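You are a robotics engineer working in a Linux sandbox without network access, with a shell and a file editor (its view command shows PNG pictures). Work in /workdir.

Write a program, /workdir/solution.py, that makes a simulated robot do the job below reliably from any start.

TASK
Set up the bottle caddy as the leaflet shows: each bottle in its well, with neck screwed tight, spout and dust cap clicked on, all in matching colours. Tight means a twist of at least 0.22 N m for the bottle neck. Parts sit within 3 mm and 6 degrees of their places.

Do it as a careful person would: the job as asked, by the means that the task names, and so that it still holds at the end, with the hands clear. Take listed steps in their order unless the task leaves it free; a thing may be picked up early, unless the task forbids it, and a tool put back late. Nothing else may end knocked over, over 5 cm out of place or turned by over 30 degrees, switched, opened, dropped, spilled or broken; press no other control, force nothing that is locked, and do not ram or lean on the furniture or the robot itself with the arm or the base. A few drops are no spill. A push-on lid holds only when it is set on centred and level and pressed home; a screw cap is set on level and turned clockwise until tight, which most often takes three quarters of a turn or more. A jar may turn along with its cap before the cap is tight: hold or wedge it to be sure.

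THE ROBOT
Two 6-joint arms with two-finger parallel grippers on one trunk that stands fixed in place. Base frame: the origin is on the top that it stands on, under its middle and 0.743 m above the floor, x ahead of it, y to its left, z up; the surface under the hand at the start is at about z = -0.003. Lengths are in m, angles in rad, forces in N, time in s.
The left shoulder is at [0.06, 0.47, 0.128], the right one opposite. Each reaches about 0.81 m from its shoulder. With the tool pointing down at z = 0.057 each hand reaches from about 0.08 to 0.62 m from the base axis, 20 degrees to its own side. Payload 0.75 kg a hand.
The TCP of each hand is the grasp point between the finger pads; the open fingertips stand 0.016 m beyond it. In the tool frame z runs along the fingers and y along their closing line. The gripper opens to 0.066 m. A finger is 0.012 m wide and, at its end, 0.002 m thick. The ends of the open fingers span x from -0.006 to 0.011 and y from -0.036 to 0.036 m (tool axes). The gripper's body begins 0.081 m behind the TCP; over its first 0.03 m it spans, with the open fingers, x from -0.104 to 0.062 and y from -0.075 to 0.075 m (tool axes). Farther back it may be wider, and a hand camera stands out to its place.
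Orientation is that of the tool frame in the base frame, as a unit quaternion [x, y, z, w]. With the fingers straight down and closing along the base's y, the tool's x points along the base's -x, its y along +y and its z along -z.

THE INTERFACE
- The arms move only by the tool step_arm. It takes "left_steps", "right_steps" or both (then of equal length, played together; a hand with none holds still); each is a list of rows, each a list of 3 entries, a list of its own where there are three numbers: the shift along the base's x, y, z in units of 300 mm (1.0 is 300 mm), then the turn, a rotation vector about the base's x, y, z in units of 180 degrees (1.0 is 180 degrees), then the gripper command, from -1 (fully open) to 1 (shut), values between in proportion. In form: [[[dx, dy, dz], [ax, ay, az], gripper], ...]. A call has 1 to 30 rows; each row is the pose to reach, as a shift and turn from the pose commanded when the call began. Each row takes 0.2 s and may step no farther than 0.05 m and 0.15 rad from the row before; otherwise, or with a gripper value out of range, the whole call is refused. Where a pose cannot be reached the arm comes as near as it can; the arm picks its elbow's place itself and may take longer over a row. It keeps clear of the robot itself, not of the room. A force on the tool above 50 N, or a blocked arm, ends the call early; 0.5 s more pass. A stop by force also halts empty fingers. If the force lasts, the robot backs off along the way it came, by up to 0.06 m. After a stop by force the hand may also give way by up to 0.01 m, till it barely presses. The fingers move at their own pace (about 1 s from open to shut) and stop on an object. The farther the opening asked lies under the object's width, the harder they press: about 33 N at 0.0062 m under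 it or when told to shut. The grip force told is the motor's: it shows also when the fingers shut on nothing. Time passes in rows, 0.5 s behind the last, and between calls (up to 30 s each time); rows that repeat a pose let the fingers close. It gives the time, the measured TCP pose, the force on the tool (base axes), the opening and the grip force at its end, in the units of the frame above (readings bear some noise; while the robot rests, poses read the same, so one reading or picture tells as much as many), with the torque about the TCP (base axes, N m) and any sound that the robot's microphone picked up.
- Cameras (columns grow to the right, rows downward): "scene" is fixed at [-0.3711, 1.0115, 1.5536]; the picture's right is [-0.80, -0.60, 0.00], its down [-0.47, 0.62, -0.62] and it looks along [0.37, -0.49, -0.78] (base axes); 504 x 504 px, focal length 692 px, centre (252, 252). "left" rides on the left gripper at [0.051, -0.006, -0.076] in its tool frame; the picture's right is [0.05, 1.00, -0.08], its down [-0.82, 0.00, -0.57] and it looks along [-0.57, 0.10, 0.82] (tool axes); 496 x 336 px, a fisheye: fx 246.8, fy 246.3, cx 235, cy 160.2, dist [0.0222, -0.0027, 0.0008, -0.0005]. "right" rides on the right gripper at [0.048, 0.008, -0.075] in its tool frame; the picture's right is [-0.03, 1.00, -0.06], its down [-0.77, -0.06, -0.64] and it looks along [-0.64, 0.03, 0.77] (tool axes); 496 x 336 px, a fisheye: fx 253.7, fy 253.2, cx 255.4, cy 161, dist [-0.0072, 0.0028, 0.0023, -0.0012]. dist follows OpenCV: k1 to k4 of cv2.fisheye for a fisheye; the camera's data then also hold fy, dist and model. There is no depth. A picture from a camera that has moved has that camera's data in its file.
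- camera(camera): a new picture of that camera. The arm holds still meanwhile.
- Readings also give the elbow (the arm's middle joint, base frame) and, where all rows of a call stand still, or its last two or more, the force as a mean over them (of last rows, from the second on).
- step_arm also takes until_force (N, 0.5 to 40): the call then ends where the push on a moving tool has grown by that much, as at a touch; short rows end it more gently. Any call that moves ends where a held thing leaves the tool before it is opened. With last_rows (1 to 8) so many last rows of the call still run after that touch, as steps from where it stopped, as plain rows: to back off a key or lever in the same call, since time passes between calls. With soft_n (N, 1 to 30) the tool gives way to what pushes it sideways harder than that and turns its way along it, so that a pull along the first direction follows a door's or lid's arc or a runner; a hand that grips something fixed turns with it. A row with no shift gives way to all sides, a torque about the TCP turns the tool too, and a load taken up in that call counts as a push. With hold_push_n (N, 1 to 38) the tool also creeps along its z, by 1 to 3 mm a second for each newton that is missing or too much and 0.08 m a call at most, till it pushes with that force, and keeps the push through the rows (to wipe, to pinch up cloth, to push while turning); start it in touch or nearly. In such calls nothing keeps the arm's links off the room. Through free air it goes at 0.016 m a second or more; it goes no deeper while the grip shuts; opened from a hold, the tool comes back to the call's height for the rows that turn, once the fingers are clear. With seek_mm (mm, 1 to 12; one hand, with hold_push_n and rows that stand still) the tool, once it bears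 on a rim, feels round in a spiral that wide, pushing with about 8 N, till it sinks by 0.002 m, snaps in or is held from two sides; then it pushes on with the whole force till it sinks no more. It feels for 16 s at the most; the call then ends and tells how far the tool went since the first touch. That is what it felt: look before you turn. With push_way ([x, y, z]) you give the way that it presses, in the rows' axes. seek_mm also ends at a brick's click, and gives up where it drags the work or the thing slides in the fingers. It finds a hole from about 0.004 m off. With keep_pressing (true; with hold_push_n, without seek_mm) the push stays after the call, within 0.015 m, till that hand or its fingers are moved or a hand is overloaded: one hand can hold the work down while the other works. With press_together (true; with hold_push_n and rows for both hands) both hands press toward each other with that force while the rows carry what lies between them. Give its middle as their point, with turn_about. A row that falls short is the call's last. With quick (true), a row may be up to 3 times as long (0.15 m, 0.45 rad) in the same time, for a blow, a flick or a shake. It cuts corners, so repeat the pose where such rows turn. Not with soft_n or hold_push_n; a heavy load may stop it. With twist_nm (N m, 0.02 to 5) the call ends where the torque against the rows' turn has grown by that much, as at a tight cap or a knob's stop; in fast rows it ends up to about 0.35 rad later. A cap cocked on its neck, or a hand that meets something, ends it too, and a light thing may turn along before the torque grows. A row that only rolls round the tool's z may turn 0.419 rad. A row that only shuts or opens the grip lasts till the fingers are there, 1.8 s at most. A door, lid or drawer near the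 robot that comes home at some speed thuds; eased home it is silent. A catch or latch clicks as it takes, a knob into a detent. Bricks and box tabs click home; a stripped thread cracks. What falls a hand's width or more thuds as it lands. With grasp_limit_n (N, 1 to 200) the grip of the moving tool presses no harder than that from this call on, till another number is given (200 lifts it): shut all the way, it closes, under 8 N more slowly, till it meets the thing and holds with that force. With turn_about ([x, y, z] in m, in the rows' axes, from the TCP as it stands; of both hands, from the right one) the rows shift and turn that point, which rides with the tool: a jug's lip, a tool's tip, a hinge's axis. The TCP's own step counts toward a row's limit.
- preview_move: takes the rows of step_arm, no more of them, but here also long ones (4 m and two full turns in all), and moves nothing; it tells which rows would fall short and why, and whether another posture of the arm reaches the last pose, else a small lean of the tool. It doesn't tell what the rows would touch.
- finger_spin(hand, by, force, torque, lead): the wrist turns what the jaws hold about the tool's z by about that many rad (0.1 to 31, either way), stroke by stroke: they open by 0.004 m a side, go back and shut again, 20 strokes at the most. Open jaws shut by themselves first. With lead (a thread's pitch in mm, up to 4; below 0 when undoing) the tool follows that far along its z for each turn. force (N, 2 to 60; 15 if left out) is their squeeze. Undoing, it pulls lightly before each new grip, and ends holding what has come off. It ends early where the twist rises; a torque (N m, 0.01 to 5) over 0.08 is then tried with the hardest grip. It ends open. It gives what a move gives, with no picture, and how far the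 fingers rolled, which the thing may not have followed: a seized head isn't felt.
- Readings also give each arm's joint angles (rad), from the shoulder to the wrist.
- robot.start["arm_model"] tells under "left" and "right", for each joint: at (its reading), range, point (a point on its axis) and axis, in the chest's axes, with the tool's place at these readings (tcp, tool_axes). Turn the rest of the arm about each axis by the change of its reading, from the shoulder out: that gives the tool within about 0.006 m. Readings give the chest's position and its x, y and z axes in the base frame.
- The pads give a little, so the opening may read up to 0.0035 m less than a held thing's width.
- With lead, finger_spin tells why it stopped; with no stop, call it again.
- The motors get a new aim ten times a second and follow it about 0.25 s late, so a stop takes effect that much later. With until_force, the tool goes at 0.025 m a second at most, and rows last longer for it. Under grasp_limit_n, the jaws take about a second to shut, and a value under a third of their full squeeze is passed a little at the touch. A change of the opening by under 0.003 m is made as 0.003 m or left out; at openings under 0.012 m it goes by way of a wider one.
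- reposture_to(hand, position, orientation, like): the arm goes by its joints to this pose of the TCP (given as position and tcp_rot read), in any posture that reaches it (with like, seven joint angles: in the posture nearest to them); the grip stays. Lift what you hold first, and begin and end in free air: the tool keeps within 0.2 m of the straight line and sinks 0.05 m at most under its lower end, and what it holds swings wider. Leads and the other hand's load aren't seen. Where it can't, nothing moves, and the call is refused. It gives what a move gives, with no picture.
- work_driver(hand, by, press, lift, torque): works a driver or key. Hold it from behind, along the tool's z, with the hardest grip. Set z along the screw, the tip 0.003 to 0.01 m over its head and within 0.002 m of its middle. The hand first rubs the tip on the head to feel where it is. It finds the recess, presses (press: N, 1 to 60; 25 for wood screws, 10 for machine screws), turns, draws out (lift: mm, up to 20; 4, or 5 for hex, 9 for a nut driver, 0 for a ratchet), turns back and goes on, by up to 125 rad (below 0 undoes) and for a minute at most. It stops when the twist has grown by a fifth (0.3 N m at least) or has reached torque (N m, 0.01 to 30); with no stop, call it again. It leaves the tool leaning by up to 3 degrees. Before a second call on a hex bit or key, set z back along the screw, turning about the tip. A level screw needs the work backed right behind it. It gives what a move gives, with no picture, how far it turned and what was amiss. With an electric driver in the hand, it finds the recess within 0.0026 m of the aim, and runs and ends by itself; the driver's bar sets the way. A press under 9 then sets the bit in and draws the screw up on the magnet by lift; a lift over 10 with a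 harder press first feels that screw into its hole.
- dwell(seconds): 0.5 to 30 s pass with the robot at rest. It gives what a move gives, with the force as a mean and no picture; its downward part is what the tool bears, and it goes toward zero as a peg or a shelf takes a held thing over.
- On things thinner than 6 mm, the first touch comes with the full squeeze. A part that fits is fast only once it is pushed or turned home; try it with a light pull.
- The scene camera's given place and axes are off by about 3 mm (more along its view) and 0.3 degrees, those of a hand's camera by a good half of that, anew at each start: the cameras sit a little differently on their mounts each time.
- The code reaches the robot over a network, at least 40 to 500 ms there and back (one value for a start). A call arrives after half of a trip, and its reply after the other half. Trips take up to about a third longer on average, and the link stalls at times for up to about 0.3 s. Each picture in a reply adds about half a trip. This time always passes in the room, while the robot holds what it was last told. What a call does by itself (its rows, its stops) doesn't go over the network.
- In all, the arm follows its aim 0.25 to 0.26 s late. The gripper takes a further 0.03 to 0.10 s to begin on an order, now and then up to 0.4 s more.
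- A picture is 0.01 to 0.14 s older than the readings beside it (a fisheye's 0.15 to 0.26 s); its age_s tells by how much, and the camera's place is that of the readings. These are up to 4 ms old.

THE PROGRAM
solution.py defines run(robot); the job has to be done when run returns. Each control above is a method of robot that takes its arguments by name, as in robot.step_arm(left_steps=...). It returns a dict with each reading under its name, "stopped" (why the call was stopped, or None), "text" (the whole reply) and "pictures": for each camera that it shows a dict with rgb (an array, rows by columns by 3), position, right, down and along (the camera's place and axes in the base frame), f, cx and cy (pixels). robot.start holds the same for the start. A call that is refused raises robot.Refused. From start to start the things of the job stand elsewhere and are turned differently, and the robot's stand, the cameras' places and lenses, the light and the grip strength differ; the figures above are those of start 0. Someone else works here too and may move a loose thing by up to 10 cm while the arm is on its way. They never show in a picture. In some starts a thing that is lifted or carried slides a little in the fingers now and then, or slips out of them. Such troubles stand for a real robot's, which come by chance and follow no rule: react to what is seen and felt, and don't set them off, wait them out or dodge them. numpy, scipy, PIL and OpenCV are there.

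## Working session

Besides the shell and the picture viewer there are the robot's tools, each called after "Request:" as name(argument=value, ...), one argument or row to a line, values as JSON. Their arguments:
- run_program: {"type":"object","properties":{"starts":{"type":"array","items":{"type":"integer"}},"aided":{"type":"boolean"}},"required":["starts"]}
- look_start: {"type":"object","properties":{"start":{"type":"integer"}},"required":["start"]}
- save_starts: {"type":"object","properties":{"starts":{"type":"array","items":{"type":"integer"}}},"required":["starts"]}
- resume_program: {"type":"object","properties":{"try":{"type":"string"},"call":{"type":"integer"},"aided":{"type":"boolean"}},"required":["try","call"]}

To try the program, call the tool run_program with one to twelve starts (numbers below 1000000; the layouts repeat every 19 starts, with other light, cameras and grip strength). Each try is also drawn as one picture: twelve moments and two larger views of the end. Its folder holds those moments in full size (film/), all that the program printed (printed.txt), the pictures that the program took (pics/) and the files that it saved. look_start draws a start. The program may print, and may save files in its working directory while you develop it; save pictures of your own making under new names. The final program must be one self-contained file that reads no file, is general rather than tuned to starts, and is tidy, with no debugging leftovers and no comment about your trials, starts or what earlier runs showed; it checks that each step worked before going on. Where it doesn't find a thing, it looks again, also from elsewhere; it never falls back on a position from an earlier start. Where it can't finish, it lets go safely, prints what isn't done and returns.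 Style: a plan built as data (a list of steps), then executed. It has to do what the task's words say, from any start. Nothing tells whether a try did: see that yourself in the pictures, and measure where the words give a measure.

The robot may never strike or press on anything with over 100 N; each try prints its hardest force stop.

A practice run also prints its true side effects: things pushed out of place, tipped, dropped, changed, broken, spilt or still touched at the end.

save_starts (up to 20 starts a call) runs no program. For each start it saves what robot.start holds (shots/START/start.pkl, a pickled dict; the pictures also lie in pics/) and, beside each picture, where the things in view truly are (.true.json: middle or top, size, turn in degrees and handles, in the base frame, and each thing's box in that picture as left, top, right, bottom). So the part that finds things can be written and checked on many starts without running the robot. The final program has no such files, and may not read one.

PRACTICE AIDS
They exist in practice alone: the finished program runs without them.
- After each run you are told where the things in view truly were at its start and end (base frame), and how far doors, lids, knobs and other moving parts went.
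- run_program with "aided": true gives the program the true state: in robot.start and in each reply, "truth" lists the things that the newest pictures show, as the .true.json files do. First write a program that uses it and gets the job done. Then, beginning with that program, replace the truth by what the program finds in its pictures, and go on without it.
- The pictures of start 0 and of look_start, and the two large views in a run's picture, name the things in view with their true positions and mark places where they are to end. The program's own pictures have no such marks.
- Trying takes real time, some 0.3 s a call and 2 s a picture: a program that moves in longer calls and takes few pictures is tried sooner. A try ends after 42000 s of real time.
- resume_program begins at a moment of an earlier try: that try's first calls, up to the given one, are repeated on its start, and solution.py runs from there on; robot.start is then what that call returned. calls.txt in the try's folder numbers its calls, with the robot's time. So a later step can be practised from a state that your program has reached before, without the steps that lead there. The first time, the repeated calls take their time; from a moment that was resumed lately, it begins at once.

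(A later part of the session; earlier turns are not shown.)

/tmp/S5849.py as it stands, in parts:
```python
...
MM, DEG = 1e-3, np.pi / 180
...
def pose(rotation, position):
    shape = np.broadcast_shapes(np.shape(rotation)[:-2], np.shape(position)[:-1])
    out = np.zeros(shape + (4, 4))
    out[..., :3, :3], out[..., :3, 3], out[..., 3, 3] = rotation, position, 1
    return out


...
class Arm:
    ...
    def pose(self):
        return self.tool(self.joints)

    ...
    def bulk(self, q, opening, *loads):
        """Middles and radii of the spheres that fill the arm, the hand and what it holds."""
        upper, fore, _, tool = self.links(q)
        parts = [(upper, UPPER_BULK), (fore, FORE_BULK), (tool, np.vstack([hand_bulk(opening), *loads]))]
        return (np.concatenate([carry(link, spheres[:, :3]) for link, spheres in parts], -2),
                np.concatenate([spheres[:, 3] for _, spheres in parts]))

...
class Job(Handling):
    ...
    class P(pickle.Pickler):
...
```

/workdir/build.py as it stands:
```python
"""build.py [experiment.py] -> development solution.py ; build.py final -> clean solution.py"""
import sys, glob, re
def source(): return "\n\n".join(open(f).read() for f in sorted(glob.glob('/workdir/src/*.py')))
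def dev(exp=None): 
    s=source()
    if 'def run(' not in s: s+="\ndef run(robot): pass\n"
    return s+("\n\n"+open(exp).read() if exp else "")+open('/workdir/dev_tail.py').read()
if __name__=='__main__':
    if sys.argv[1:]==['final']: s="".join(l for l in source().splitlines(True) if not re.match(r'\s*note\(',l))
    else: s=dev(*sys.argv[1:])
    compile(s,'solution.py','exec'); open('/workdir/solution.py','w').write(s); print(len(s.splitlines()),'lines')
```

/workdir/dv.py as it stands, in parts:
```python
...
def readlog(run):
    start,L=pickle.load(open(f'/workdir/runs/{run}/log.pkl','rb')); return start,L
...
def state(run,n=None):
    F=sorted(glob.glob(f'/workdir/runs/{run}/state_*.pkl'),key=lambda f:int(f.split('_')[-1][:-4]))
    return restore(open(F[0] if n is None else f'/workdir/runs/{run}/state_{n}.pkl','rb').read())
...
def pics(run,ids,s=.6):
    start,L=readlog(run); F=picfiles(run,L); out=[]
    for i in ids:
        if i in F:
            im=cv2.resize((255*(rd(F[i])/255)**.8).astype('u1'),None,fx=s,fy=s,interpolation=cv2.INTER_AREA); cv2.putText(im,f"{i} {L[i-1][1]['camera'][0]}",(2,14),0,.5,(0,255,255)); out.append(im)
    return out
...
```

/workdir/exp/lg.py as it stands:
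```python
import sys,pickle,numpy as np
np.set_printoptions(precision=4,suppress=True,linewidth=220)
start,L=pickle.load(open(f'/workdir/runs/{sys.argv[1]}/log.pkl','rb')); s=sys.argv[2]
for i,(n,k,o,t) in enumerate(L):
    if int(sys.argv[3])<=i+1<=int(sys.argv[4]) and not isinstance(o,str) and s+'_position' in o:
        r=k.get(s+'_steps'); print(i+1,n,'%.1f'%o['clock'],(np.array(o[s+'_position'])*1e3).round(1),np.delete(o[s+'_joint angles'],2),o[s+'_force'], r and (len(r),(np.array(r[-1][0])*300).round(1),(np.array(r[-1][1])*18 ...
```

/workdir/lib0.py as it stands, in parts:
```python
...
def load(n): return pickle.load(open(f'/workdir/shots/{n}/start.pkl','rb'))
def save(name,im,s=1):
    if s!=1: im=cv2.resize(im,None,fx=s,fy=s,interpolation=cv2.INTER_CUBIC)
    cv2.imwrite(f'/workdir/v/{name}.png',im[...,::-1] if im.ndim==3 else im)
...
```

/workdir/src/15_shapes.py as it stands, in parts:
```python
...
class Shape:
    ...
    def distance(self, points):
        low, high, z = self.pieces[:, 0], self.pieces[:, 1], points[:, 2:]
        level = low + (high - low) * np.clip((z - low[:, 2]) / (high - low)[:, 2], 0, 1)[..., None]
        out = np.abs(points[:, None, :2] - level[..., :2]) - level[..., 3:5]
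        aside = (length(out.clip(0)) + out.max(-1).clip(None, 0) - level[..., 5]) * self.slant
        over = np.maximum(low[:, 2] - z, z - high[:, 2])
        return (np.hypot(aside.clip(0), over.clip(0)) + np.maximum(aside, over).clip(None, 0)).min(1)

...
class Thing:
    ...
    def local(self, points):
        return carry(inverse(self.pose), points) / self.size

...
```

```bash
cd /workdir && cat src/57_room.py dev_tail.py dv.py sub.py nt.sh
```

```text
# ---------------------------------------------------------------- the room

CELL = 3 * MM
GRID = np.dstack(np.meshgrid(np.arange(-0.2, 0.85, CELL), np.arange(-0.75, 0.75, CELL), -5 * MM)).astype(np.float32)


def fixture(kind, pieces, place=np.eye(4), colour="beech"):
    return Thing(kind, colour, place, shape=Shape(pieces, step=15))


POLE = fixture("pole", lathe((-10, 57), (50, 57), (100, 32), (110, 20), (900, 20)))


def top_view(views):
    """The table's top, as the median of the pictures at each point of GRID."""
    points, layers = GRID.reshape(-1, 3), []
    for view in views:
        pixels = view.project(points).astype(np.float32).reshape(GRID.shape[:2] + (2,))
        seen = (cv2.remap(view.clear_mask(), pixels, None, cv2.INTER_NEAREST) > 0) & (length(GRID - view.eye) < 0.6)
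        layers.append(np.where(seen[..., None], view.colours(pixels), np.inf).astype(np.float32))
    layers = np.sort(layers, axis=0)
    middle = np.take_along_axis(layers, np.isfinite(layers).sum(0)[None] // 2, 0)[0]
    return np.where(np.isfinite(middle), middle, 0)


def find_oblong(picture, allowed, sizes, angles):
    """Pose and half sides of the rectangle whose four sides show best in the allowed part of the top view."""
    smooth = np.log(cv2.GaussianBlur(picture, (0, 0), 0.8) + 20)
    down, across = np.gradient(smooth, axis=(0, 1))
    best = (-1,)
    for angle in angles:
        axes = turn(Z, angle)[:2, :2].T
        contrast = [np.tanh(length(across * way[0] + down * way[1]) / 0.14) * allowed for way in axes]
        for half in sizes:
            score, span = allowed * 1.0, int(length(half) / CELL) + 2
            for k, side in itertools.product((0, 1), (-1, 1)):
                ends = (side * half[k] * axes[k] + np.outer([-0.9, 0.9], half[1 - k] * axes[1 - k])) / CELL + span
                line = cv2.line(np.zeros((2 * span + 1,) * 2, np.float32), *ends.round().astype(int).tolist(), 1)
                score *= cv2.filter2D(contrast[k].astype(np.float32), -1, line / line.sum()).clip(0.02) ** (k + 1)
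            if score.max() > best[0]:
                best = score.max(), shift(GRID.reshape(-1, 3)[score.argmax()]) @ turn(Z, angle), half
    return best[1:]


def paper_edge(place, views, sideways):
    """At which of these places along its foot the upright white sheet ends."""
    spots = carry(place, (np.outer(sideways, Y)[:, None] + np.outer(np.arange(10, 110, 5), Z * MM)).reshape(-1, 3))
    seen = np.array([view.sees(spots) & (length(view.eye - spots) < 0.5) for view in views])
    white = np.array([likeness(view.colours(view.project(spots)), "white") for view in views])
    share = np.divide(*[np.reshape(tally, (len(views), len(sideways), -1)).sum((0, 2)) for tally in (white * seen, seen + 1e-9)])
    return sideways[2 + np.argmax(share[:-4] - np.maximum.accumulate(share[::-1])[::-1][4:])]


def find_leaflet(points, views):
    """The leaflet is the leaning plane that holds most of the points seen."""
    points = points[(points[:, 2] > 0.01) & (length(points - [0.55, 0, 0.12]) < 0.45)]
    trios = np.random.default_rng(0).choice(points, (300, 3))
    normals = unit(np.cross(trios[:, 1] - trios[:, 0], trios[:, 2] - trios[:, 0]))
    on = (np.abs(normals @ points.T - dot(normals, trios[:, 0])[:, None]) < 2 * MM) & (np.abs(normals[:, :1]) > 0.5)
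    points = points[on[on.sum(1).argmax()]]
    normal = np.linalg.eigh(np.cov(points.T))[1][:, 0]
    across = unit(np.cross(Z, normal * np.sign(normal[0])))
    place = frame(np.cross(normal * np.sign(normal[0]), across), across, points.mean(0))
    low, high = np.percentile(carry(inverse(place), points), [0.5, 99.5], axis=0)
    foot = -(place[2, 3] + 5 * MM) / place[2, 2]
    right, left = [paper_edge(place @ shift(Z * foot), views, y + way * np.arange(-5, 45) * MM) for y, way in ((low[1], -1), (high[1], 1))]
    sheet = block(1, (left - right) / 2 / MM + 2, 0, (high[2] - foot) / MM + 18)
    note("leaflet", (low[1] - right) / MM, (left - high[1]) / MM, (left - right) / MM)
    return fixture("leaflet", sheet, place @ shift([MM, (left + right) / 2, foot]), "white")


def balance_white(arm, leaflet, views):
    spots = np.random.default_rng(0).uniform(-0.9, 0.9, (300, 3)) * [0, leaflet.shape.radius, leaflet.height / 2]
    spots = leaflet.world(spots + Z * leaflet.height / 2)
    paper = np.vstack([v.colours(v.project(spots))[v.sees(spots)] for v in views if v.arm is arm and leaflet.local(v.eye)[0] < -0.1])
    arm.balance = arm.balance / np.median(paper / (paper.mean(1, keepdims=True) + 1e-6), axis=0).astype(np.float32)


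class Room:
    """The furniture and the parts, as the pictures show them."""

    def __init__(self, arms, views):
        self.leaflet = find_leaflet(calibrate(arms, views), views)
        for arm in arms:
            balance_white(arm, self.leaflet, views)
        picture = top_view(views)
        self.caddy = self.find_caddy(picture, views, 14)
        self.find_furniture(picture, arms)
        self.parts = {key: Thing(*key, shift(0.3 * X), self.caddy.size) for key in PARTS}
        self.lost, self.fitted = list(self.parts.values()), []  # the parts not found, and those that are on their seats
        self.racks, self.slope = [], np.array([0, 0, self.caddy.pose[2, 3]])
        self.find_lost(views)
        self.find_level()
        self.racks = [self.find_rack(kind, side, picture, views) for kind, side in (("peg rack", 1), ("socket rack", -1))]
        self.wells = self.read_labels(views)
        note(setattr(self, "picture", picture.clip(0, 255).astype("u1")), self.slope, self.wells)

    def find_caddy(self, picture, views, askew):
        middle = (np.abs(GRID[..., :2] - [0.29, 0]) < [0.16, 0.34]).all(-1)
        plate = breadth(SHAPES["caddy"].pieces[0, 0], np.array([X, Y]))
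        place, half = find_oblong(picture, middle, np.outer(np.arange(0.9, 1.11, 0.025), plate), (np.arange(-askew, askew + 1, 2) - 90) * DEG)
        caddy, score = fit(Thing("caddy", "walnut", place, half[0] / plate[0]), views, [self.leaflet],
                           [9, 9, 6, 0.1, 0.1, 3, 3], (8, 5, 3, 2, 1))
        note("caddy", caddy.pose[:3, 3], gap(caddy.pose, turn(Z, -np.pi / 2))[1] / DEG, caddy.size, score)
        if score < FOUND:
            raise Setback("the caddy is not in the pictures")
        return caddy

    def find_furniture(self, picture, arms):
        yaw = np.arctan2(self.caddy.pose[1, 1], self.caddy.pose[0, 1])
        place = find_oblong(picture, picture.any(2), [np.array([0.4, 0.6])], yaw + np.arange(-4, 4.1, 0.5) * DEG)[0]
        place[2, 3] = self.caddy.pose[2, 3]
        self.table = fixture("table", block(400, 600, -100, 0), place)
        stand = block(75, self.leaflet.shape.radius / MM, 0, 3, x=75)
        self.fixtures = [self.leaflet, fixture("stand", stand, frame(Z, self.leaflet.pose[:3, 1], self.leaflet.pose[:3, 3])),
                         fixture("wall", block(900, 100, 0, 900, y=-695), place), POLE,
                         fixture("counter", block(900, 100, 0, 225, y=705) + block(200, 100, 0, 380, x=-300, y=790), place),
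                         fixture("shelf", block(100, 900, 0, 250, x=530), place)]
        for arm in arms:
            base = block(160, 110, 0, 6, x=-48) + lathe((0, 106), (24, 106), (24, 86), (100, 86), (175, 72))
            self.fixtures.append(fixture("base", base + block(60, 55, 0, 80, x=-110), shift(arm.shoulder * [1, 1, 0])))

    def find_lost(self, views):
        """Looks for the lost parts: first for the plain cases, then at more places, then in any way of resting."""
        for least, count, rests in ((SURE, 3, 1), (0.45, 9, 1), (FOUND, 6, None)):
            for part in list(self.lost):
                found, score = find_part(part, views, self.others(), self.level, RESTS[part.kind][:rests], count)
                note("found", part, score, found and found.centre, found and found.axis)
                if score > least:
                    part.pose = found.pose
                    self.lost.remove(part)

    def confirm(self, guess, views, others):
        """A part as the views show it near this guess, and the score of that."""
        close = nearest(views, guess.centre, others, 5)
        found, score = fit(guess, close, others, [8, 8, 8, 6, 6, 15, 0], (10, 5, 2, 1))
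        return found, score * colour_share(found, close, others)

    def relocate(self, part, views):
        """Finds the part where it was, on its seat or anywhere on the table, or else counts it as lost."""
        others = self.others(part)
        tries = [self.confirm(guess, views, others) for guess in (part, part.at(self.seat(part)))]
        if max(score for _, score in tries) < SURE:
            tries.append(find_part(part, views, others, self.level, RESTS[part.kind], 3))
        found, score = max(tries, key=lambda pair: pair[1])
        note("relocate", part, [round(float(s), 2) for _, s in tries], part.centre, found.centre, found.axis, [snap(found, v, others) for v in views[:3]])
        self.lost = [other for other in self.lost if other is not part]
        if score > FOUND:
            part.pose = found.pose
        else:
            self.lost.append(part)

    def renew(self, views):
        """Finds the caddy and the loose parts anew."""
        caddy, score = fit(self.caddy, views, self.others(self.caddy), FLAT)
        self.caddy.pose = (caddy if score > FOUND else self.find_caddy(top_view(views), views, 44)).pose
        for part in self.fitted:
            part.pose = self.seat(part)
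        self.lost += [part for part in self.loose() if self.confirm(part, views, self.others(part))[1] < FOUND]
        self.find_lost(views)

    def missing(self, view):
        """The loose parts that this view should show plainly, and doesn't."""
        near = [part for part in self.loose() if part is not view.load and length(part.centre - view.eye) < 0.25 + 4 * part.reach]
        return [part for part in near if view.sees(part.spheres()[:, :3], self.others(part)).all()
                and colour_share(part, [view], self.others(part)) < 0.4 and self.confirm(part, [view], self.others(part))[1] < 0.12]

    def find_level(self):
        """The table's top is where the caddy and the standing parts have their feet."""
        feet = np.array([t.pose[:3, 3] for t in [self.caddy, *self.parts.values()] if t.axis[2] > 0.9])
        self.slope = solve(lambda x: feet[:, :2] @ x[:2, None] + x[2] - feet[:, 2:], self.slope, [0.01] * 3, [9 * MM, 2 * MM], MM)
        self.table.pose = frame(np.append(-self.slope[:2], 1), self.table.pose[:3, 1], self.on_table(self.table.centre))

    def find_rack(self, kind, side, picture, views):
        allowed = clearance(GRID[:, :, None] + Z * 9 * MM, np.zeros(1), self.others()) > 7 * MM
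        allowed &= (GRID[..., 1] * side > 0) & (np.abs(self.table.local(GRID)[..., :2]) < [0.39, 0.59]).all(-1)
        plate = breadth(SHAPES[kind].pieces[0, 0], np.array([X, Y])) * self.caddy.size
        places = [find_oblong(picture, allowed, [plate], angles)[0] for angles in np.arange(0, 180, 3).reshape(6, -1) * DEG]
        for _ in range(3):
            racks = [Thing(kind, "beech", pose(p[:3, :3], self.on_table(p[:3, 3])), self.caddy.size) for p in places]
            rack, score = max((fit(rack, nearest(views, rack.centre, [], 7), self.others(), FLAT, (9, 5, 2)) for rack in racks),
                              key=lambda found: found[1])
            note(kind, score, rack.centre)
            places = nudged(rack.pose, np.vstack([np.zeros(6), np.kron([[1], [-1]], np.diag([0.012, 0.01, 0, 0, 0, 0.1])[[0, 1, 5]])]))
        return rack

    def read_labels(self, views):
        """Where along the caddy each colour's well is, by the labels on their fronts."""
        front = np.array([[x, -34.6, z] for x in np.arange(-24, 25, 3) for z in (21, 25, 29, 33)])
        match = np.zeros((4, 4))
        for view, k in itertools.product(views, range(4)):
            spots = self.caddy.world((front + X * WELLS[k]) * MM)
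            seen = view.sees(spots, self.others(self.caddy)) & (unit(spots - view.eye) @ self.caddy.pose[:3, 1] > 0.2)
            match[k] += [likeness(view.colours(view.project(spots)), colour) @ seen for colour in COLOURS]
        note(match.round())
        return {COLOURS[c]: WELLS[k] for k, c in zip(*linear_sum_assignment(-match))}

    def level(self, points):
        return points[..., :2] @ self.slope[:2] + self.slope[2]

    def on_table(self, points):
        return points * [1, 1, 0] + self.level(points)[..., None] * Z

    def seat(self, part):
        """The pose in which the part is to end."""
        place = [self.wells.get(part.colour, RING), 0, WELL_FLOOR + SEATS[part.kind].height]
        return self.caddy.pose @ shift(np.multiply(place, MM * self.caddy.size))

    def base(self, part):
        """What the part goes onto, as one thing, and all else that may hide it."""
        if part.kind not in BASES:
            return self.caddy.at(self.caddy.pose), self.others(self.caddy)
        below = [other for other in self.fitted if other.colour == part.colour and other is not part]
        place = self.seat(self.parts["bottle", part.colour])
        return Thing("bottle", part.colour, place, part.size, BASES[part.kind]), self.others(*below)

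    def loose(self):
        return [part for part in self.parts.values() if part not in self.fitted + self.lost]

    def others(self, *left_out):
        """All that is known to stand on the table or round it, but for these things."""
        return [t for t in [self.caddy, *self.fixtures, *self.racks, *self.parts.values()] if t not in [*left_out, *self.lost]]


# ---- development only
import pickle, time, traceback
np.set_printoptions(precision=4, suppress=True, linewidth=200)
LOG, NOTES = [], []
def note(*a):
    NOTES.append(f"[{len(LOG)}] " + " ".join(f"{x:.4g}" if isinstance(x, float) else str(x) for x in a))
    if ECHO: print(NOTES[-1])
ECHO = DRY = False
SNAPS = []
def snap(t, v, others, n=256):
    r = min(t.reach * 1.3 * v.focal[0] / length(t.centre - v.eye), 168); s = n / 2 / r; c = v.project(t.centre)
    if r == 168: c = np.array([np.clip(c[0], 168, 328), 168]) if t.kind != "caddy" else np.array([250, 168])
    im = cv2.warpAffine((255 * (v.rgb / 255) ** .8).astype("u1"), np.array([[s, 0, n / 2 - s * c[0]], [0, s, n / 2 - s * c[1]]]), (n, n), flags=cv2.INTER_CUBIC)
    e = outline(t, v, others)
    for p, k in zip(e.pixels, e.coloured): cv2.circle(im, tuple((((p - c) * s + n / 2) * 8).round().astype(int).tolist()), 5, (0, 0, 255) if k else (255, 0, 255), -1, cv2.LINE_AA, 3)
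    cv2.putText(im, f"{len(SNAPS)} [{len(LOG)}] {t.kind}", (2, 12), 0, .42, (0, 255, 255)); SNAPS.append(cv2.imencode(".jpg", im, [1, 92])[1]); return f"#{len(SNAPS) - 1}"
def checkpoint(h):
    if DRY: return
    robot, h.link.robot = h.link.robot, None
    class P(pickle.Pickler):
        def persistent_id(s, o):
            if isinstance(o, type) and globals().get(o.__name__) is o and o.__module__ == Link.__module__: return o.__name__
            if isinstance(o, np.ndarray) and o.dtype == np.uint8 and o.ndim == 3: return cv2.imencode(".jpg", o, [1, 95])[1].tobytes()
            if isinstance(o, Shape): return next((("shape", k) for k, v in SHAPES.items() if v is o), None)
    with open(f"state_{len(LOG)}.pkl", "wb") as f: P(f).dump(h)
    h.link.robot = robot; h.overview = None; return f"checkpoint {len(LOG)}"
def restore(data, robot=None):
    import io
    class U(pickle.Unpickler):
        def persistent_load(s, p): return globals()[p] if isinstance(p, str) else SHAPES[p[1]] if isinstance(p, tuple) else cv2.imdecode(np.frombuffer(p, "u1"), 1)
    h = U(io.BytesIO(data)).load()
    if robot: h.link.robot = robot; h.link.reading = robot.start if "left_position" in robot.start else h.link.reading
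    return h
def truly(h, part):
    if "truth" not in h.link.reading: return ""
    c = (part.at(h.busy.pose @ h.busy.hold) if h.busy.load is part else part).centre; h.look(h.busy)
    return [(t["name"].split()[-1], (np.array(t["centre"]) * 1e3).round().astype(int).tolist(), t["tilt"]) for t in h.link.reading["truth"] if length(np.array(t["centre"])[:2] - c[:2]) < 0.03], (c / MM).round(1)
def extra(o):
    return [l for l in o["text"].split("\n") if not l.startswith(("left_", "right_", "chest", "clock", "taken")) and "allow a turn" not in l]
class Recorder:
    def __init__(s, robot):
        s.robot, s.start, s.Refused = robot, robot.start, robot.Refused
    def __getattr__(s, name):
        def call(**kw):
            try: o = getattr(s.robot, name)(**kw)
            except s.Refused as e:
                LOG.append((name, kw, str(e), time.time())); raise
            LOG.append((name, kw, {**o, "pictures": {c: {k: v for k, v in p.items() if k != "rgb"} for c, p in o["pictures"].items()}}, time.time()))
            e = [l for l in extra(o) if "so far" not in l]
            if e: note("   robot:", name, e)
            return o
        return call
_run = globals().get("experiment") or run
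def run(robot):
    t = time.time(); c = time.process_time()
    try: _run(Recorder(robot))
    except Exception:
        note(traceback.format_exc()); print(traceback.format_exc()[-600:])
    finally:
        note("real", time.time() - t, "cpu", time.process_time() - c)
        pickle.dump((robot.start, LOG), open("log.pkl", "wb")); pickle.dump(SNAPS, open("snaps.pkl", "wb")); open("notes.txt", "w").write("\n".join(NOTES) + "\n")
import sys, importlib
sys.path.insert(0,'/workdir')
import build, os
open(f'/tmp/S{os.getpid()}.py','w').write(build.dev(os.environ.get('EXP')))
sys.path.insert(0,'/tmp'); S=importlib.import_module(f'S{os.getpid()}'); S.ECHO=True
sys.modules['S']=S
for _v in list(vars(S).values()):
    if isinstance(_v,type) and _v.__module__==S.__name__: _v.__module__='S'
from lib0 import load, save, truth0, rd, grid, plot, pickle, json
globals().update({k:v for k,v in vars(S).items() if not k.startswith('__')})
def readlog(run):
    start,L=pickle.load(open(f'/workdir/runs/{run}/log.pkl','rb')); return start,L
class Done(BaseException): pass
class Replay:
    class Refused(Exception): pass
    def __init__(s,run,upto=10**9): s.run=run; s.start,s.L=readlog(run); s.i=0; s.upto=upto; s.files=picfiles(run,s.L)
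    def __getattr__(s,name):
        if name.startswith('__'): raise AttributeError(name)
        def call(**kw):
            if s.i>=min(len(s.L),s.upto): raise Done()
            n,k,o,t=s.L[s.i]; s.i+=1; S.LOG.append(s.L[s.i-1])
            if n!=name or set(k)!=set(kw) or k.get('camera')!=kw.get('camera'): print('DIVERGED',s.i,n,name); raise Done()
            if isinstance(o,str): raise s.Refused(o)
            return {**o,'pictures':{c:{**p,'rgb':rd(s.files[s.i])} for c,p in o['pictures'].items()}}
        return call

import glob,types
def picfiles(run,L):
    F=sorted([f for f in glob.glob(f'/workdir/runs/{run}/pics/*.png') if not f.split('/')[-1].startswith('000_')],key=lambda f:int(f.split('/')[-1].split('_')[0]))
    return dict(zip([i+1 for i,l in enumerate(L) if l[0]=='camera'],F))
def allviews(run,ncal=20):
    start,L=readlog(run); F=picfiles(run,L); link=Link(types.SimpleNamespace(start=start)); arms=[Arm(link,'left'),Arm(link,'right')]; V=[]
    for i,(n,k,o,t) in enumerate(L):
        if isinstance(o,str): continue
        if 'left_position' in o: link.reading=o
        if n=='camera' and k['camera']!='scene' and i+1 in F:
            a=arms[k['camera']=='right']; v=View(a,{**o['pictures'][a.side],'rgb':rd(F[i+1])}); v.i=i+1; v.read=link.reading; v.truth=o.get('truth'); V.append(v)
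    P=calibrate(arms,V[:ncal])
    for v in V: v.place()
    return link,arms,V,P
def ortho(v,T,xr,zr,ppm=5,g=10):
    "rectify onto plane x-z of T, mm"
    x,z=np.meshgrid(np.arange(xr[0],xr[1],1/ppm),np.arange(zr[1],zr[0],-1/ppm))
    im=cv2.remap(v.rgb,v.project(carry(T,np.stack([x,0*x,z],-1).reshape(-1,3)*MM)).reshape(x.shape+(2,)).astype('f4'),None,cv2.INTER_CUBIC); im=(255*(im/255)**.75).astype('u1')
    for a in range(-500,500,g):
        for b in range(-500,500,g): cv2.circle(im,(round((a-xr[0])*ppm),round((zr[1]-b)*ppm)),1,(255,0,255) if a==0 or b==0 else (0,0,255),-1)
        if a%(2*g)==0: cv2.putText(im,str(a),(round((a-xr[0])*ppm)-8,12),0,.38,(0,0,255)); cv2.putText(im,str(a),(0,round((zr[1]-a)*ppm)+4),0,.38,(0,0,255))
    return im
class Fake:
    "kinematic stand-in"
    class Refused(Exception): pass
    def __init__(s,n): s.start=load(n); s.r=dict(s.start); l=Link(s); s.a={k:Arm(l,k) for k in('left','right')}; l.reading=s.r; s.rows=0
    def step_arm(s,**kw):
        for k,a in s.a.items():
            if k+'_steps' in kw:
                m,w,g=kw[k+'_steps'][-1]; s.rows+=len(kw[k+'_steps']); T=a.read_pose(); T=pose(turn(w,np.pi)[:3,:3]@T[:3,:3],T[:3,3]+np.array(m)*.3)
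                s.r[k+'_position']=T[:3,3]; s.r[k+'_tcp_rot']=Rotation.from_matrix(T[:3,:3]).as_quat(); s.r[k+'_joint angles']=np.insert(a.joints_for(T)*[-a.sign,1,1,-a.sign,1,-a.sign],2,0)
        return {**s.r,'stopped':None}
    def camera(s,camera): return {'pictures':s.start['pictures']}
def cached(run,n=32):
    f=f'/tmp/c_{run}.pkl'
    if not os.path.exists(f):
        S.ECHO=False; pickle.dump(allviews(run,n),open(f,'wb')); S.ECHO=True
    return pickle.load(open(f,'rb'))
def truths(V):
    out=[]
    for v in V:
        for t in (v.truth or []):
            if not any(o['name']==t['name'] and length(np.subtract(o['centre'],t['centre']))<.01 for o in out): out.append(t)
    return out
def draw(v,things,others=(),s=1,im=None):
    im=cv2.resize((255*(v.rgb/255)**.8).astype('u1'),None,fx=s,fy=s,interpolation=cv2.INTER_CUBIC) if im is None else im
    for t in things:
        e=outline(t,v,[o for o in others if o is not t])
        for p,c in zip(e.pixels,e.coloured): cv2.circle(im,tuple(((p+.5)*s).astype(int).tolist()),int(s>2),(0,0,255) if c else (255,0,255),-1)
    return im
def zoom(v,t,others=(),n=240,more=()):
    r=t.reach*1.25*v.focal[0]/length(t.centre-v.eye); s=n/2/r; im=draw(v,[t,*more],others,s); c=((v.project(t.centre)+.5)*s); return cv2.getRectSubPix(im,(n,n),tuple(c.round()+.5))
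def topdraw(pic,things):
    im=pic.clip(0,255).astype('u1').copy()
    for t in things:
        for p in t.world(t.shape.rings[:,:3]): cv2.circle(im,tuple(((p-GRID[0,0])[:2]/CELL).round().astype(int).tolist()),0,(0,0,255))
    return im.transpose(1,0,2)[::-1,::-1]
def state(run,n=None):
    F=sorted(glob.glob(f'/workdir/runs/{run}/state_*.pkl'),key=lambda f:int(f.split('_')[-1][:-4]))
    return restore(open(F[0] if n is None else f'/workdir/runs/{run}/state_{n}.pkl','rb').read())
def viewsof(run,h,lo=0,hi=10**9):
    start,L=readlog(run); F=picfiles(run,L); V={}; h.link.reading=start
    for i,(n,k,o,t) in enumerate(L):
        if isinstance(o,str): continue
        if 'left_position' in o: h.link.reading=o
        if n=='camera' and k['camera']!='scene' and i+1 in F and lo<=i+1<=hi:
            a=h.arms[k['camera']=='right']; v=View(a,{**o['pictures'][a.side],'rgb':rd(F[i+1])}); v.read=h.link.reading; v.truth=o.get('truth'); v.qr=a.read_joints(); V[i+1]=v
    return V
def snaps(run,ids,n=5):
    s=pickle.load(open(f'/workdir/runs/{run}/snaps.pkl','rb')); return [cv2.imdecode(s[i],1) for i in ids if i<len(s)]
def pics(run,ids,s=.6):
    start,L=readlog(run); F=picfiles(run,L); out=[]
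    for i in ids:
        if i in F:
            im=cv2.resize((255*(rd(F[i])/255)**.8).astype('u1'),None,fx=s,fy=s,interpolation=cv2.INTER_AREA); cv2.putText(im,f"{i} {L[i-1][1]['camera'][0]}",(2,14),0,.5,(0,255,255)); out.append(im)
    return out
def crop(run,ids,r=80,s=1.3):
    st,L=readlog(run); F=picfiles(run,L); out=[]
    for i in ids:
        if i in F:
            im=cv2.resize(rd(F[i])[160-r:160+r,245-r:245+r],None,fx=s,fy=s,interpolation=cv2.INTER_CUBIC); cv2.putText(im,str(i),(2,14),0,.5,(0,255,255)); out.append(im)
    return out
import glob
def sub(p,a,b):
    p=p if '.' in p else glob.glob(f'/workdir/src/{p}*')[0]
    s=open(p).read(); assert s.count(a)==1,(p,s.count(a),a[:60]); open(p,'w').write(s.replace(a,b))
def cut(p,a,z,b):
    "replace from a up to (not including) z"
    p=p if '.' in p else glob.glob(f'/workdir/src/{p}*')[0]
    s=open(p).read(); assert s.count(a)==1,(p,s.count(a),a[:60]); i=s.index(a); j=s.index(z,i+1) if z else len(s); open(p,'w').write(s[:i]+b+s[j:])
# nt.sh RUN from to [exclude]
awk -v a=$2 -v b=$3 '{n=substr($1,2)+0} n>=a && n<=b' runs/$1/notes.txt | grep -v "${4:-glide}" | sed 's/  */ /g; s/\[ /[/g; s/ \]/]/g' | cut -c1-260
```

```bash
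cd /workdir && sh nt.sh 025_start1 415 445 | cut -c1-200; ./py exp/lg.py 025_start1 left 426 440 | cut -c1-220; ./py exp/lg.py 025_start1 right 426 440 | cut -c1-220; ls exp; ls runs | tail -8
```

```text
[416] hold orange neck 0.61 [-0.1 0. -0.1] [-0.1 -1.9 0.] #97
[421] hold orange neck 0.64 [0.3 -0.1 -0.2] [0.1 0. -0.] #98
[421] refit orange bottle 1 0.9 [0.1 -0.8 1.] [0. -0. 0.3] #99
[425] settle 2 [-0. 0. -0.9]
[426] hold orange neck 0.68 [0.1 -0. -0.1] [0.1 -0. -0.] #100
[426] refit orange bottle 1 0.9 [0.2 -0. 1.] [-0. -0. -0.1] #101
[427] settle 0 [-0.1 -0.5 -1.1]
[428] hold orange neck 0.69 [-0.1 0. -0.] [0. -0.2 -0.] #102
[428] refit orange bottle 1 0.89 [-0. -0.3 -0.7] [0. -0. -0.2] #103
[430] settle 1 [-0.7 0.2 0.7]
[431] lower 8 [0.4 -0.7 7.] [9.5 18.9 4.]
[432] lower 4 [0.4 -0.4 3.9] [8.4 18.4 3.5]
[433] lower 0 [0.1 -0.2 -0.1] [8.8 17. 3.]
[434] in -3.12 ([('bottle', [310, 44, 64], 0), ('neck', [310, 43, 129], 0)], array([305.1, 46. , 128.5]))
[437] refit orange bottle 1 0.43 [1.6 -0.9 2.] [-0. 0. -0.4] #104
[437] refit orange neck 1 0.19 [-0.2 -0.1 1.1] [0.2 0.3 -0.] #105
[438] seated [-1.6 -0.4 6.] 0.5369 ([('bottle', [313, 41, 109], 2), ('neck', [316, 40, 174], 2)], array([304.7, 46.1, 132.7]))
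[438] STEP tighten orange neck checkpoint 438
[438] choice orange neck [4.0] left 0
[443] refit orange neck 1 0.08 [-0.6 -0.5 0.8] [-0. -0. 0.] #106
[443] SETBACK tighten orange neck the orange neck is not where it should be
427 step_arm 807.4 [364.4 393.7 283.9] [ 0.213 -0.155  1.56   0.051  1.71   0.19 ] [6.4, -1.7, 2.1] None
429 step_arm 809.8 [364.4 393.7 283.9] [ 0.213 -0.155  1.56   0.051  1.71   0.19 ] [5.6, -2.2, 2.6] None
430 step_arm 811.0 [364.4 393.7 283.9] [ 0.213 -0.155  1.56   0.051  1.71   0.19 ] [6.8, -0.4, 1.8] None
431 step_arm 812.5 [364.4 393.7 283.9] [ 0.213 -0.155  1.56   0.051  1.71   0.19 ] [6.3, -1.2, 3.3] None
432 step_arm 814.1 [364.3 393.7 283.9] [ 0.213 -0.155  1.56   0.051  1.71   0.19 ] [6.4, -1.9, 2.1] None
433 step_arm 815.7 [364.3 393.7 283.9] [ 0.213 -0.155  1.56   0.051  1.71   0.19 ] [5.3, -2.2, 2.0] None
435 step_arm 818.4 [364.3 393.7 283.9] [ 0.213 -0.155  1.56   0.051  1.71   0.19 ] [6.4, -1.5, 3.1] None
436 step_arm 820.7 [364.3 393.7 283.9] [ 0.213 -0.155  1.56   0.051  1.71   0.19 ] [6.1, -1.9, 2.1] None
439 step_arm 827.4 [364.3 393.7 283.9] [ 0.213 -0.155  1.56   0.051  1.71   0.19 ] [6.1, -1.3, 1.5] None
440 step_arm 832.1 [305.2  41.7 196.6] [1.026 0.469 1.011 0.061 1.632 2.473] [-4.5, 8.0, -3.6] (19, array([ -55.5, -356.4,  -87.3]), array([-0.9,  8.5, 84.3]))
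427 step_arm 807.4 [306.9  52.  143. ] [ 1.127  0.812  0.593  0.003  1.623 -0.335] [9.8, 20.0, 3.8] (4, array([ 0.5,  0.1, -5.4]), array([ 0.2,  0. , -0.3]))
429 step_arm 809.8 [307.6  51.4 139. ] [ 1.127  0.808  0.611 -0.002  1.609 -0.328] [4.7, 7.6, -1.0] (4, array([ 0.6, -0.7, -5.3]), array([-0.3, -0.2, -0.6]))
430 step_arm 811.0 [307.5  50.9 136.1] [ 1.127  0.806  0.625 -0.002  1.602 -0.326] [9.8, 20.3, 2.9] (1, array([-0.7, -0.3, -1.6]), array([-0.2,  0.2,  0. ]))
431 step_arm 812.5 [307.1  50.2 131.7] [ 1.127  0.798  0.654 -0.002  1.58  -0.325] [9.5, 18.9, 4.0] (3, array([-0.3, -0.1, -5. ]), array([-0.1, -0. ,  0.2]))
432 step_arm 814.1 [307.   50.5 128.7] [ 1.127  0.798  0.665 -0.002  1.569 -0.332] [8.4, 18.4, 3.5] (3, array([ 0.1,  0.1, -4. ]), array([-0. , -0. ,  0.2]))
433 step_arm 815.7 [306.9  51.  124.5] [ 1.127  0.792  0.689  0.     1.55  -0.332] [8.8, 17.0, 3.0] (3, array([ 0. ,  0.1, -4. ]), array([-0. , -0. ,  0.1]))
435 step_arm 818.4 [306.4  50.7 124.3] [ 1.129  0.792  0.689 -0.002  1.552 -0.332] [0.3, 1.9, -2.4] (6, array([-1.3,  1.4, -4.3]), array([-0.3,  0.3, -0. ]))
436 step_arm 820.7 [305.1  47.8 168.6] [ 1.129  0.829  0.471 -0.002  1.73  -0.326] [-7.9, -14.5, -5.8] (7, array([ 0.8, -4.3, 35.4]), array([-0.3,  0.4, -0.6]))
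439 step_arm 827.4 [ 360.6 -401.6  274.4] [ 0.251 -0.182  1.618 -0.042  1.672  0.26 ] [6.7, 2.5, 5.2] (20, array([  52. , -451.1,  101.9]), array([ -2.1,   4. , -84.2]))
440 step_arm 832.1 [ 360.6 -401.7  274.4] [ 0.251 -0.182  1.618 -0.042  1.672  0.26 ] [7.6, 2.3, 5.0] None
a1.py
a10.py
a11.py
a12.py
a13.py
a2.py
a3.py
a4.py
a5.py
a6.py
a7.py
a8.py
a9.py
ba.py
base.py
bias.py
bias2.py
cad.py
capdata.py
common.py
design.py
det.py
dry.py
e1.py
e2.py
e3.py
e4.py
e4b.py
e5.py
e6.py
e7.py
e8.py
e9.py
hd.py
lg.py
lu.py
pc.py
pl.py
shp.py
sm.py
022_start4
023_start4
024_start0
024_start10
024_start4
025_start0
025_start1
025_start4
```

```bash
cd /workdir && cat > /tmp/q.py <<'E'
from dv import *
st,L=readlog('025_start1')
for i in range(431,439):
    n,k,o,t=L[i-1]; print(i,n,o.get('right_gripper_width'),o.get('right_grasp_force'), k.get('right_steps',[[0,0,0]])[-1][2], o.get('right_moment'))
im=pics('025_start1',[434,437],1.2); save('a',np.hstack(im))
E
./py /tmp/q.py; cat exp/e9.py | head -30; cat exp/a13.py | head -40
```

```text
431 step_arm 0.0438 29.3 1.0 [-0.16, 0.17, 0.03]
432 step_arm 0.0438 29.3 1.0 [-0.21, 0.02, -0.02]
433 step_arm 0.0438 29.5 1.0 [-0.19, 0.03, -0.05]
434 camera None None 0 None
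435 step_arm 0.0576 0.0 -0.7493046456205741 [0.13, -0.08, -0.01]
436 step_arm 0.0576 0.1 -0.7493046456205741 [0.17, -0.16, 0.01]
437 camera None None 0 None
438 camera None None 0 None
def experiment(robot):
    h = restore(open('/workdir/runs/013_start4/state_68.pkl', 'rb').read(), robot); rng = np.random.default_rng(0); D = []
    for arm in h.arms:
        arm.start_anew(); own = [t for t in h.room.fixtures if t.kind == "base"][arm.side == "right"]
        for thing, c in ((own, arm.shoulder * [1, 1, 0]), (POLE, np.zeros(3))):
            n = 0
            while n < 90:
                T = shift(c + heading(rng.uniform(-2, 2)) * rng.uniform(0.06, 0.25) + Z * rng.choice([0.012, 0.02, 0.07, 0.15])) @ turn(Z, rng.uniform(-4, 4)) @ turn(Y, np.pi + rng.uniform(-.8, .8))
                q = arm.joints_for(T); g = clearance(*arm.bulk(q, 0.066), [thing], 0.1)
                if arm.leeway(q) < 0.05 or not -0.005 < g < 0.055 or abs(q[5]) > 2.7: continue
                W = arm.tool(np.linspace(arm.aim, q - [0, 0.3, 0.3, 0, 0, 0], 6)[1:]); m, s = gap(np.array([*W, T]), arm.tool(arm.aim))
                r = robot.preview_move(**{arm.side + "_steps": [[(a / .3).tolist(), (b / np.pi).tolist(), -1] for a, b in zip(m, s)]}); n += 1
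                D.append((arm.side, thing.kind, q, g, r["text"]))
    pickle.dump(D, open("probe.pkl", "wb"))
from dv import *
def moves(run,side):
    start,L=readlog(run); link=Link(types.SimpleNamespace(start=start)); a=Arm(link,side); T=a.read_pose(); out=[]; 
    for n,k,o,t in L:
        if isinstance(o,str): continue
        if n=='step_arm' and side+'_steps' in k:
            if o['stopped'] or k[side+'_steps'][-1][2]>.9: break
            Ts=[pose(turn(w,np.pi)[:3,:3]@T[:3,:3],T[:3,3]+np.array(m)*.3) for m,w,g in k[side+'_steps']]; T=Ts[-1]; link.reading=o
            out.append((a.joints_for(np.array(Ts)),a.read_joints(),len(Ts)<25))
    return a,out
if __name__=='__main__':
  for run in sys.argv[1:]:
    for side in ('left','right'):
        a,M=moves(run,side); lead=np.zeros(6); prev=M[0][0][0]; A=[];y=[]
        for aims,q,ok in M:
            for x in aims: lead=np.clip(lead+x-prev,-JOINT_PLAY*.8,JOINT_PLAY*.8); prev=x
            if ok: A.append(np.c_[np.diag(lead/JOINT_PLAY/.8),np.diag(a.aim_for(q)-q)*1e3,np.linalg.inv(a.jacobian(q))@np.block([[np.eye(3),np.zeros((3,3))],[np.zeros((3,3)),a.tool(q)[:3,:3]]])]); y.append((aims[-1]-q)*1e3)
        A=np.vstack(A); y=np.concatenate(y); x=np.linalg.solve(A.T@A+1e-3*np.eye(18),A.T@y)
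        print(run[-2:],side[0],len(y)//6,'play',x[:6].round(1),'droop',x[7:11].round(1),'off',x[12:].round(0),'res',(y-A@x).reshape(-1,6).std(0).round(1))
```

View /workdir/v/a.png

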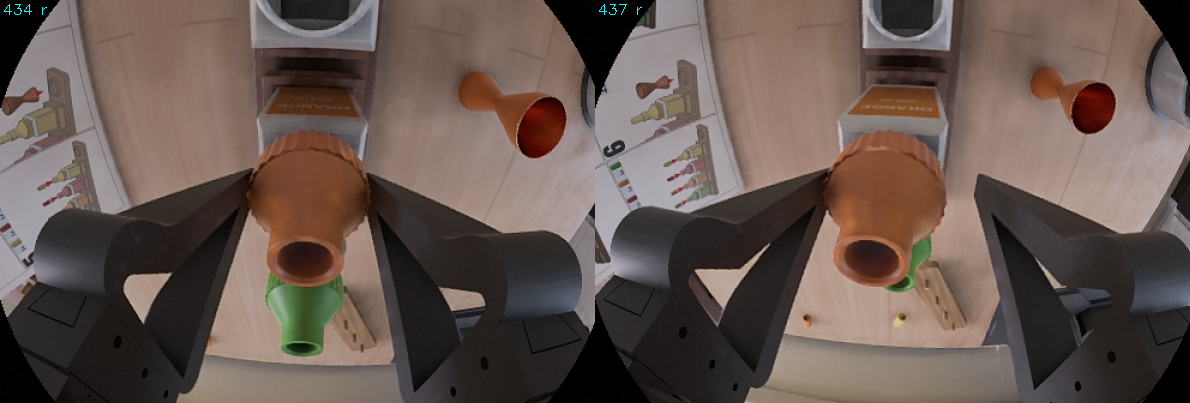

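```bash
cd /workdir && for r in 025_start0 025_start1 025_start4; do grep -v glide runs/$r/notes.txt | grep -B2 " seated" | grep -v "^--" | awk '{ if ($2=="refit") printf "%s %s n%s %s | ", $3,$4,$5,$6; else print $1,$3,$4,$5,$6,$7 }' | cut -c1-120; echo; done; grep -h "out of reach\|robot's body" runs/025_start4/notes.txt | cut -c1-420 | head -5
```

```text
walnut caddy n1 0.64 | green bottle n1 0.83 | [117] [ 0.6 -0.2 -1.5] 0.4761
walnut caddy n1 0.66 | orange bottle n1 0.85 | [156] [ 1.1 -0.5 0.1] 0.3295
walnut caddy n1 0.55 | red bottle n1 0.85 | [203] [-0. 0.3 1.1] 0.3665 ([('bottle',
walnut caddy n1 0.59 | yellow bottle n1 0.61 | [275] [ 1.8 -3.1 2.3] 1.507
green bottle n1 0.85 | green neck n1 0.78 | [309] [0.8 1.1 3.8] 0.2931 ([('bottle',
green bottle n1 0.87 | green neck n1 0.67 | [347] [-0.1 -0.4 -2.5] 0.7193 ([('bottle',
orange bottle n1 0.7 | orange neck n1 0.75 | [388] [0.6 0.1 5.2] 1.315 ([('bottle',
orange bottle n1 0.87 | orange neck n1 0.64 | [433] [-0. -0.6 -3. ] 0.9385
red bottle n1 0.83 | red neck n1 0.67 | [478] [ 0.1 -0.1 5.2] 1.543
red bottle n1 0.88 | red neck n1 0.77 | [524] [ 0.6 -0.1 -2.2] 0.2894
yellow bottle n1 0.89 | yellow neck n1 0.58 | [554] [-0. 0.1 5.6] 1.391 ([('bottle',
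yellow bottle n1 0.78 | yellow neck n1 0.71 | [600] [ 1. -0.9 -2.9] 0.6234
green bottle n1 0.48 | green spout n1 0.36 | [641] [0.1 0.4 1.8] 0.9992 ([('bottle',
orange bottle n1 0.66 | orange spout n1 0.24 | [747] [-0.4 0.7 2.1] 0.5028 ([('bottle',
red bottle n1 0.61 | red spout n1 0.3 | [825] [-1.2 -0. 3.2] 0.8988 ([('bottle',
yellow bottle n1 0.78 | yellow spout n1 0.49 | [895] [ 1.4 -0.8 2. ]
green bottle n1 0.63 | green cap n1 0.25 | [990] [ 1.2 -1.1 -2.6] 0.124
orange bottle n1 0.89 | orange cap n1 0.73 | [1045] [ 1.3 0.3 -1. ]
red bottle n1 0.78 | red cap n1 0.76 | [1238] [0.6 0.3 0.6] 0.9993 ([('bottle',
yellow bottle n1 0.79 | yellow cap n1 0.55 | [1428] [ 1.5 -0.6 0.2] 0.449
walnut caddy n1 0.48 | copper jigger n1 0.6 | [1498] [ 0.7 -1.7 -0.6] 0.6862

walnut caddy n1 0.41 | green bottle n1 0.84 | [110] [ 0.5 -0.2 -1.2] 0.4428
walnut caddy n1 0.7 | orange bottle n1 0.85 | [172] [ 0.4 -0.6 -0.2] 0.289
walnut caddy n1 0.49 | red bottle n1 0.85 | [211] [ 1.1 -0.4 1.8] 0.1073
walnut caddy n1 0.49 | yellow bottle n1 0.59 | [283] [ 0.8 -1.4 1.3] 1.683
green bottle n1 0.85 | green neck n1 0.8 | [335] [-0. 0.6 2. ] 0.9866
green bottle n1 0.48 | green neck n1 0.77 | [377] [ 0.3 0.7 -3. ]
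orange bottle n1 0.43 | orange neck n1 0.19 | [438] [-1.6 -0.4 6. ] 0.5369
red bottle n1 0.9 | red neck n1 0.74 | [487] [-0.2 0.1 3.5] 1.584 ([('bottle',
red bottle n1 0.7 | red neck n1 0.81 | [533] [-0.7 0.3 -2.3] 0.7203 ([('bottle',
yellow bottle n1 0.9 | yellow neck n1 0.7 | [564] [0.1 0.4 2.3] 0.7342 ([('bottle',
yellow bottle n1 0.79 | yellow neck n1 0.78 | [608] [-0.9 0.5 -3. ] 0.8497
red bottle n1 0.91 | red spout n1 0.57 | [996] [-0.4 -0. 1.2] 0.1084 ([('bottle',
green bottle n1 0.73 | green spout n1 0.48 | [1205] [ 1.4 -0.1 2.9] 0.7814
yellow bottle n1 0.74 | yellow spout n1 0.5 | [1266] [ 3.5 -2.3 4.3] 0.1929
yellow bottle n3 0.82 | yellow spout n3 0.36 | [1312] [ 5. -3.8 0.2] 7.079
yellow bottle n1 0.68 | yellow spout n1 0.24 | [1431] [0.8 0.5 1.8] 1.301 ([('bottle',
yellow bottle n1 0.86 | yellow cap n1 0.68 | [1672] [ 0.8 -0.3 0.6] 0.3987
walnut caddy n1 0.55 | copper jigger n1 0.6 | [1908] [ 0.5 -0.6 -0.7] 0.7995

walnut caddy n1 0.62 | green bottle n1 0.83 | [152] [ 0.1 0.8 -1.2] 0.201
walnut caddy n1 0.67 | orange bottle n1 0.85 | [188] [-0.2 0.7 0.8] 0.3601 ([('bottle',
walnut caddy n1 0.55 | red bottle n1 0.59 | [238] [-0.5 -0.2 -0.5] 0.5686 ([('bottle',
walnut caddy n1 0.52 | yellow bottle n1 0.71 | [291] [ 1.4 -0.2 1.9] 0.2865
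green bottle n1 0.88 | green neck n1 0.74 | [329] [0.2 0.4 3.5] 0.8623 ([('bottle',
green bottle n1 0.83 | green neck n1 0.75 | [368] [-0.1 -0. -2.6] 0.9261 ([('bottle',
orange bottle n1 0.76 | orange neck n1 0.71 | [406] [ 0.5 -0.5 5.1] 0.9788
orange bottle n1 0.83 | orange neck n1 0.7 | [454] [-0.1 -0.3 -2.7] 1.089 ([('bottle',
red bottle n1 0.89 | red neck n1 0.68 | [497] [0.1 0.1 4.2] 1.428 ([('bottle',
red bottle n1 0.84 | red neck n1 0.66 | [545] [ 0.3 1. -2.1] 0.347
yellow bottle n1 0.9 | yellow neck n1 0.61 | [581] [0.1 0.2 5.3] 1.579 ([('bottle',
yellow bottle n1 0.8 | yellow neck n1 0.64 | [625] [ 0.4 0.7 -1.9] 0.5407
orange bottle n1 0.77 | orange spout n1 0.54 | [704] [-1.1 -1.1 2. ] 0.08958
red bottle n1 0.54 | red spout n1 0.36 | [776] [ 0.8 -0.7 3. ]
yellow bottle n1 0.73 | yellow spout n1 0.27 | [852] [ 0.5 -0. 2.5] 0.1123
orange bottle n1 0.69 | orange cap n1 0.17 | [1048] [-0.4 -2.8 -2.5] 0.1103 ([('bottle',
red bottle n1 0.62 | red cap n1 0.28 | [1125] [-3.1 0.3 3.5] 1.76 ([('bottle',
red bottle n1 0.62 | red cap n1 0.33 | [1238] [-3.5 -3.7 1.3] 1.402 ([('bottle',
orange bottle n1 0.78 | orange cap n1 0.63 | [1327] [-1. -0.5 0.3] 0.7199 ([('bottle',
walnut caddy n1 0.43 | copper jigger n1 0.73 | [1646] [ 1.5 -0.7 -2. ]

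[635]    robot: step_arm ["right hand out of reach, approached as far as the arm can: row 3 (row 3: the arm would meet the robot's body; short by 0.007 m and 0.0 rad)"]
[636] SETBACK insert green spout the right arm did not get there: out of reach
[885]    robot: step_arm ["right hand out of reach, approached as far as the arm can: row 3 (row 3: the arm would meet the robot's body; short by 0.008 m and 0.0 rad)"]
[886] SETBACK insert green spout the right arm did not get there: out of reach
[902]    robot: step_arm ["right hand out of reach, approached as far as the arm can: row 3 (row 3: the arm would meet the robot's body; short by 0.006 m and 0.0 rad)"]
```

```bash
cd /workdir && ls runs/*/probe.pkl; cat > /tmp/q.py <<'E'
from dv import *
h=state('025_start4',625)
st,L=readlog('025_start4')
bases=[t for t in h.room.fixtures if t.kind=='base']
for i,(n,k,o,t) in enumerate(L):
    if not isinstance(o,str) and "robot's body" in o['text']:
        side='left' if 'left_steps' in k else 'right'; a=h.arms[side=='right']; h.link.reading=o; q=a.joints; P,R=a.bulk(q,a.width)
        b=bases[side=='right']; d=b.shape.distance(b.local(P))-R; j=d.argsort()[:2]
        print(i+1,side,(a.pose[:3,3]-a.shoulder*[1,1,0])/MM, a.pose[:3,2].round(2), q.round(2), j, (d[j]/MM).round(), (b.local(P[j[0]])/MM).round())
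D=pickle.load(open(glob.glob('runs/*/probe.pkl')[-1],'rb'))
for kind in('base','pole'):
    g=np.array([d[3] for d in D if d[1]==kind]); bad=np.array(["row 6" in d[4] and "body" in d[4] for d in D if d[1]==kind])
    print(kind,[(round(lo*1e3),int(bad[(g>lo)&(g<lo+.01)].sum()),int(((g>lo)&(g<lo+.01)).sum())) for lo in np.arange(-.005,.055,.01)])
print([d[4] for d in D if 'body' in d[4]][0]); print(D[0][4])
E
./py /tmp/q.py
```

```text
runs/023_start4/probe.pkl
635 right [160.0312  -0.9427  30.1503] [-0.07  0.37 -0.93] [-0.41 -0.24  2.64  0.38  1.   -2.41] [42 13] [ 9. 11.] [107. -25.  92.]
885 right [159.3534  -0.9505  29.5775] [-0.07  0.36 -0.93] [-0.4  -0.24  2.64  0.37  0.99 -2.4 ] [42 13] [ 9. 11.] [107. -25.  92.]
902 right [162.3146  -0.7634  28.9505] [-0.07  0.37 -0.93] [-0.4  -0.23  2.64  0.38  0.99 -2.42] [42 13] [11. 13.] [109. -26.  91.]
922 right [160.8917  -2.7915  28.61  ] [-0.07  0.36 -0.93] [-0.41 -0.23  2.64  0.38  0.99 -2.42] [42 13] [10. 12.] [108. -27.  91.]
933 right [151.8499  52.1191  75.011 ] [ 0.15 -0.74 -0.66] [ 1.02 -0.07  2.5  -0.54  1.43  2.67] [60 61] [23. 28.] [ 88.  81. 124.]
947 right [158.6058  -1.2513  29.1859] [-0.07  0.37 -0.93] [-0.41 -0.24  2.64  0.38  1.   -2.41] [42 13] [ 8. 10.] [106. -26.  92.]
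994 left [142.0759 -23.7585  33.0915] [-0.21  0.66 -0.72] [-0.7   0.03  2.5   0.39  1.31 -2.82] [27 29] [16. 17.] [125. -25.  17.]
1144 left [143.7737 -28.3691  45.9408] [-0.18  0.59 -0.79] [-0.68 -0.08  2.51  0.36  1.31 -2.75] [26 28] [22. 23.] [125. -24.  35.]
1253 left [150.4588 -43.2943  73.9885] [-0.14  0.49 -0.86] [-0.67 -0.22  2.46  0.31  1.36  0.49] [61 55] [33. 37.] [102. -78. 135.]
1431 left [143.47   -20.8582  31.6676] [-0.22  0.67 -0.71] [-0.69  0.05  2.5   0.4   1.31 -2.82] [27 29] [16. 16.] [126. -22.  16.]
1518 left [144.1863 -28.0158  47.4205] [-0.18  0.58 -0.79] [-0.67 -0.09  2.51  0.36  1.31 -2.74] [26 28] [24. 25.] [126. -23.  37.]
1605 left [144.3966 -27.4214  44.7641] [-0.18  0.59 -0.79] [-0.68 -0.08  2.51  0.37  1.3  -2.75] [26 28] [22. 23.] [125. -23.  34.]
base [(-5, 18, 35), (5, 14, 32), (15, 8, 29), (25, 0, 21), (35, 1, 28), (45, 0, 35)]
pole [(-5, 3, 34), (5, 1, 26), (15, 0, 28), (25, 0, 40), (35, 0, 22), (45, 0, 30)]
left hand would fall short: row 6 (row 6: the arm would meet the robot's body; short by 0.009 m and 0.035 rad; no clear posture reaches the last pose from here; it does with the tool turned by [-0.175, -0.192, 0.0] rad about the base axes)
every row is in reach
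```

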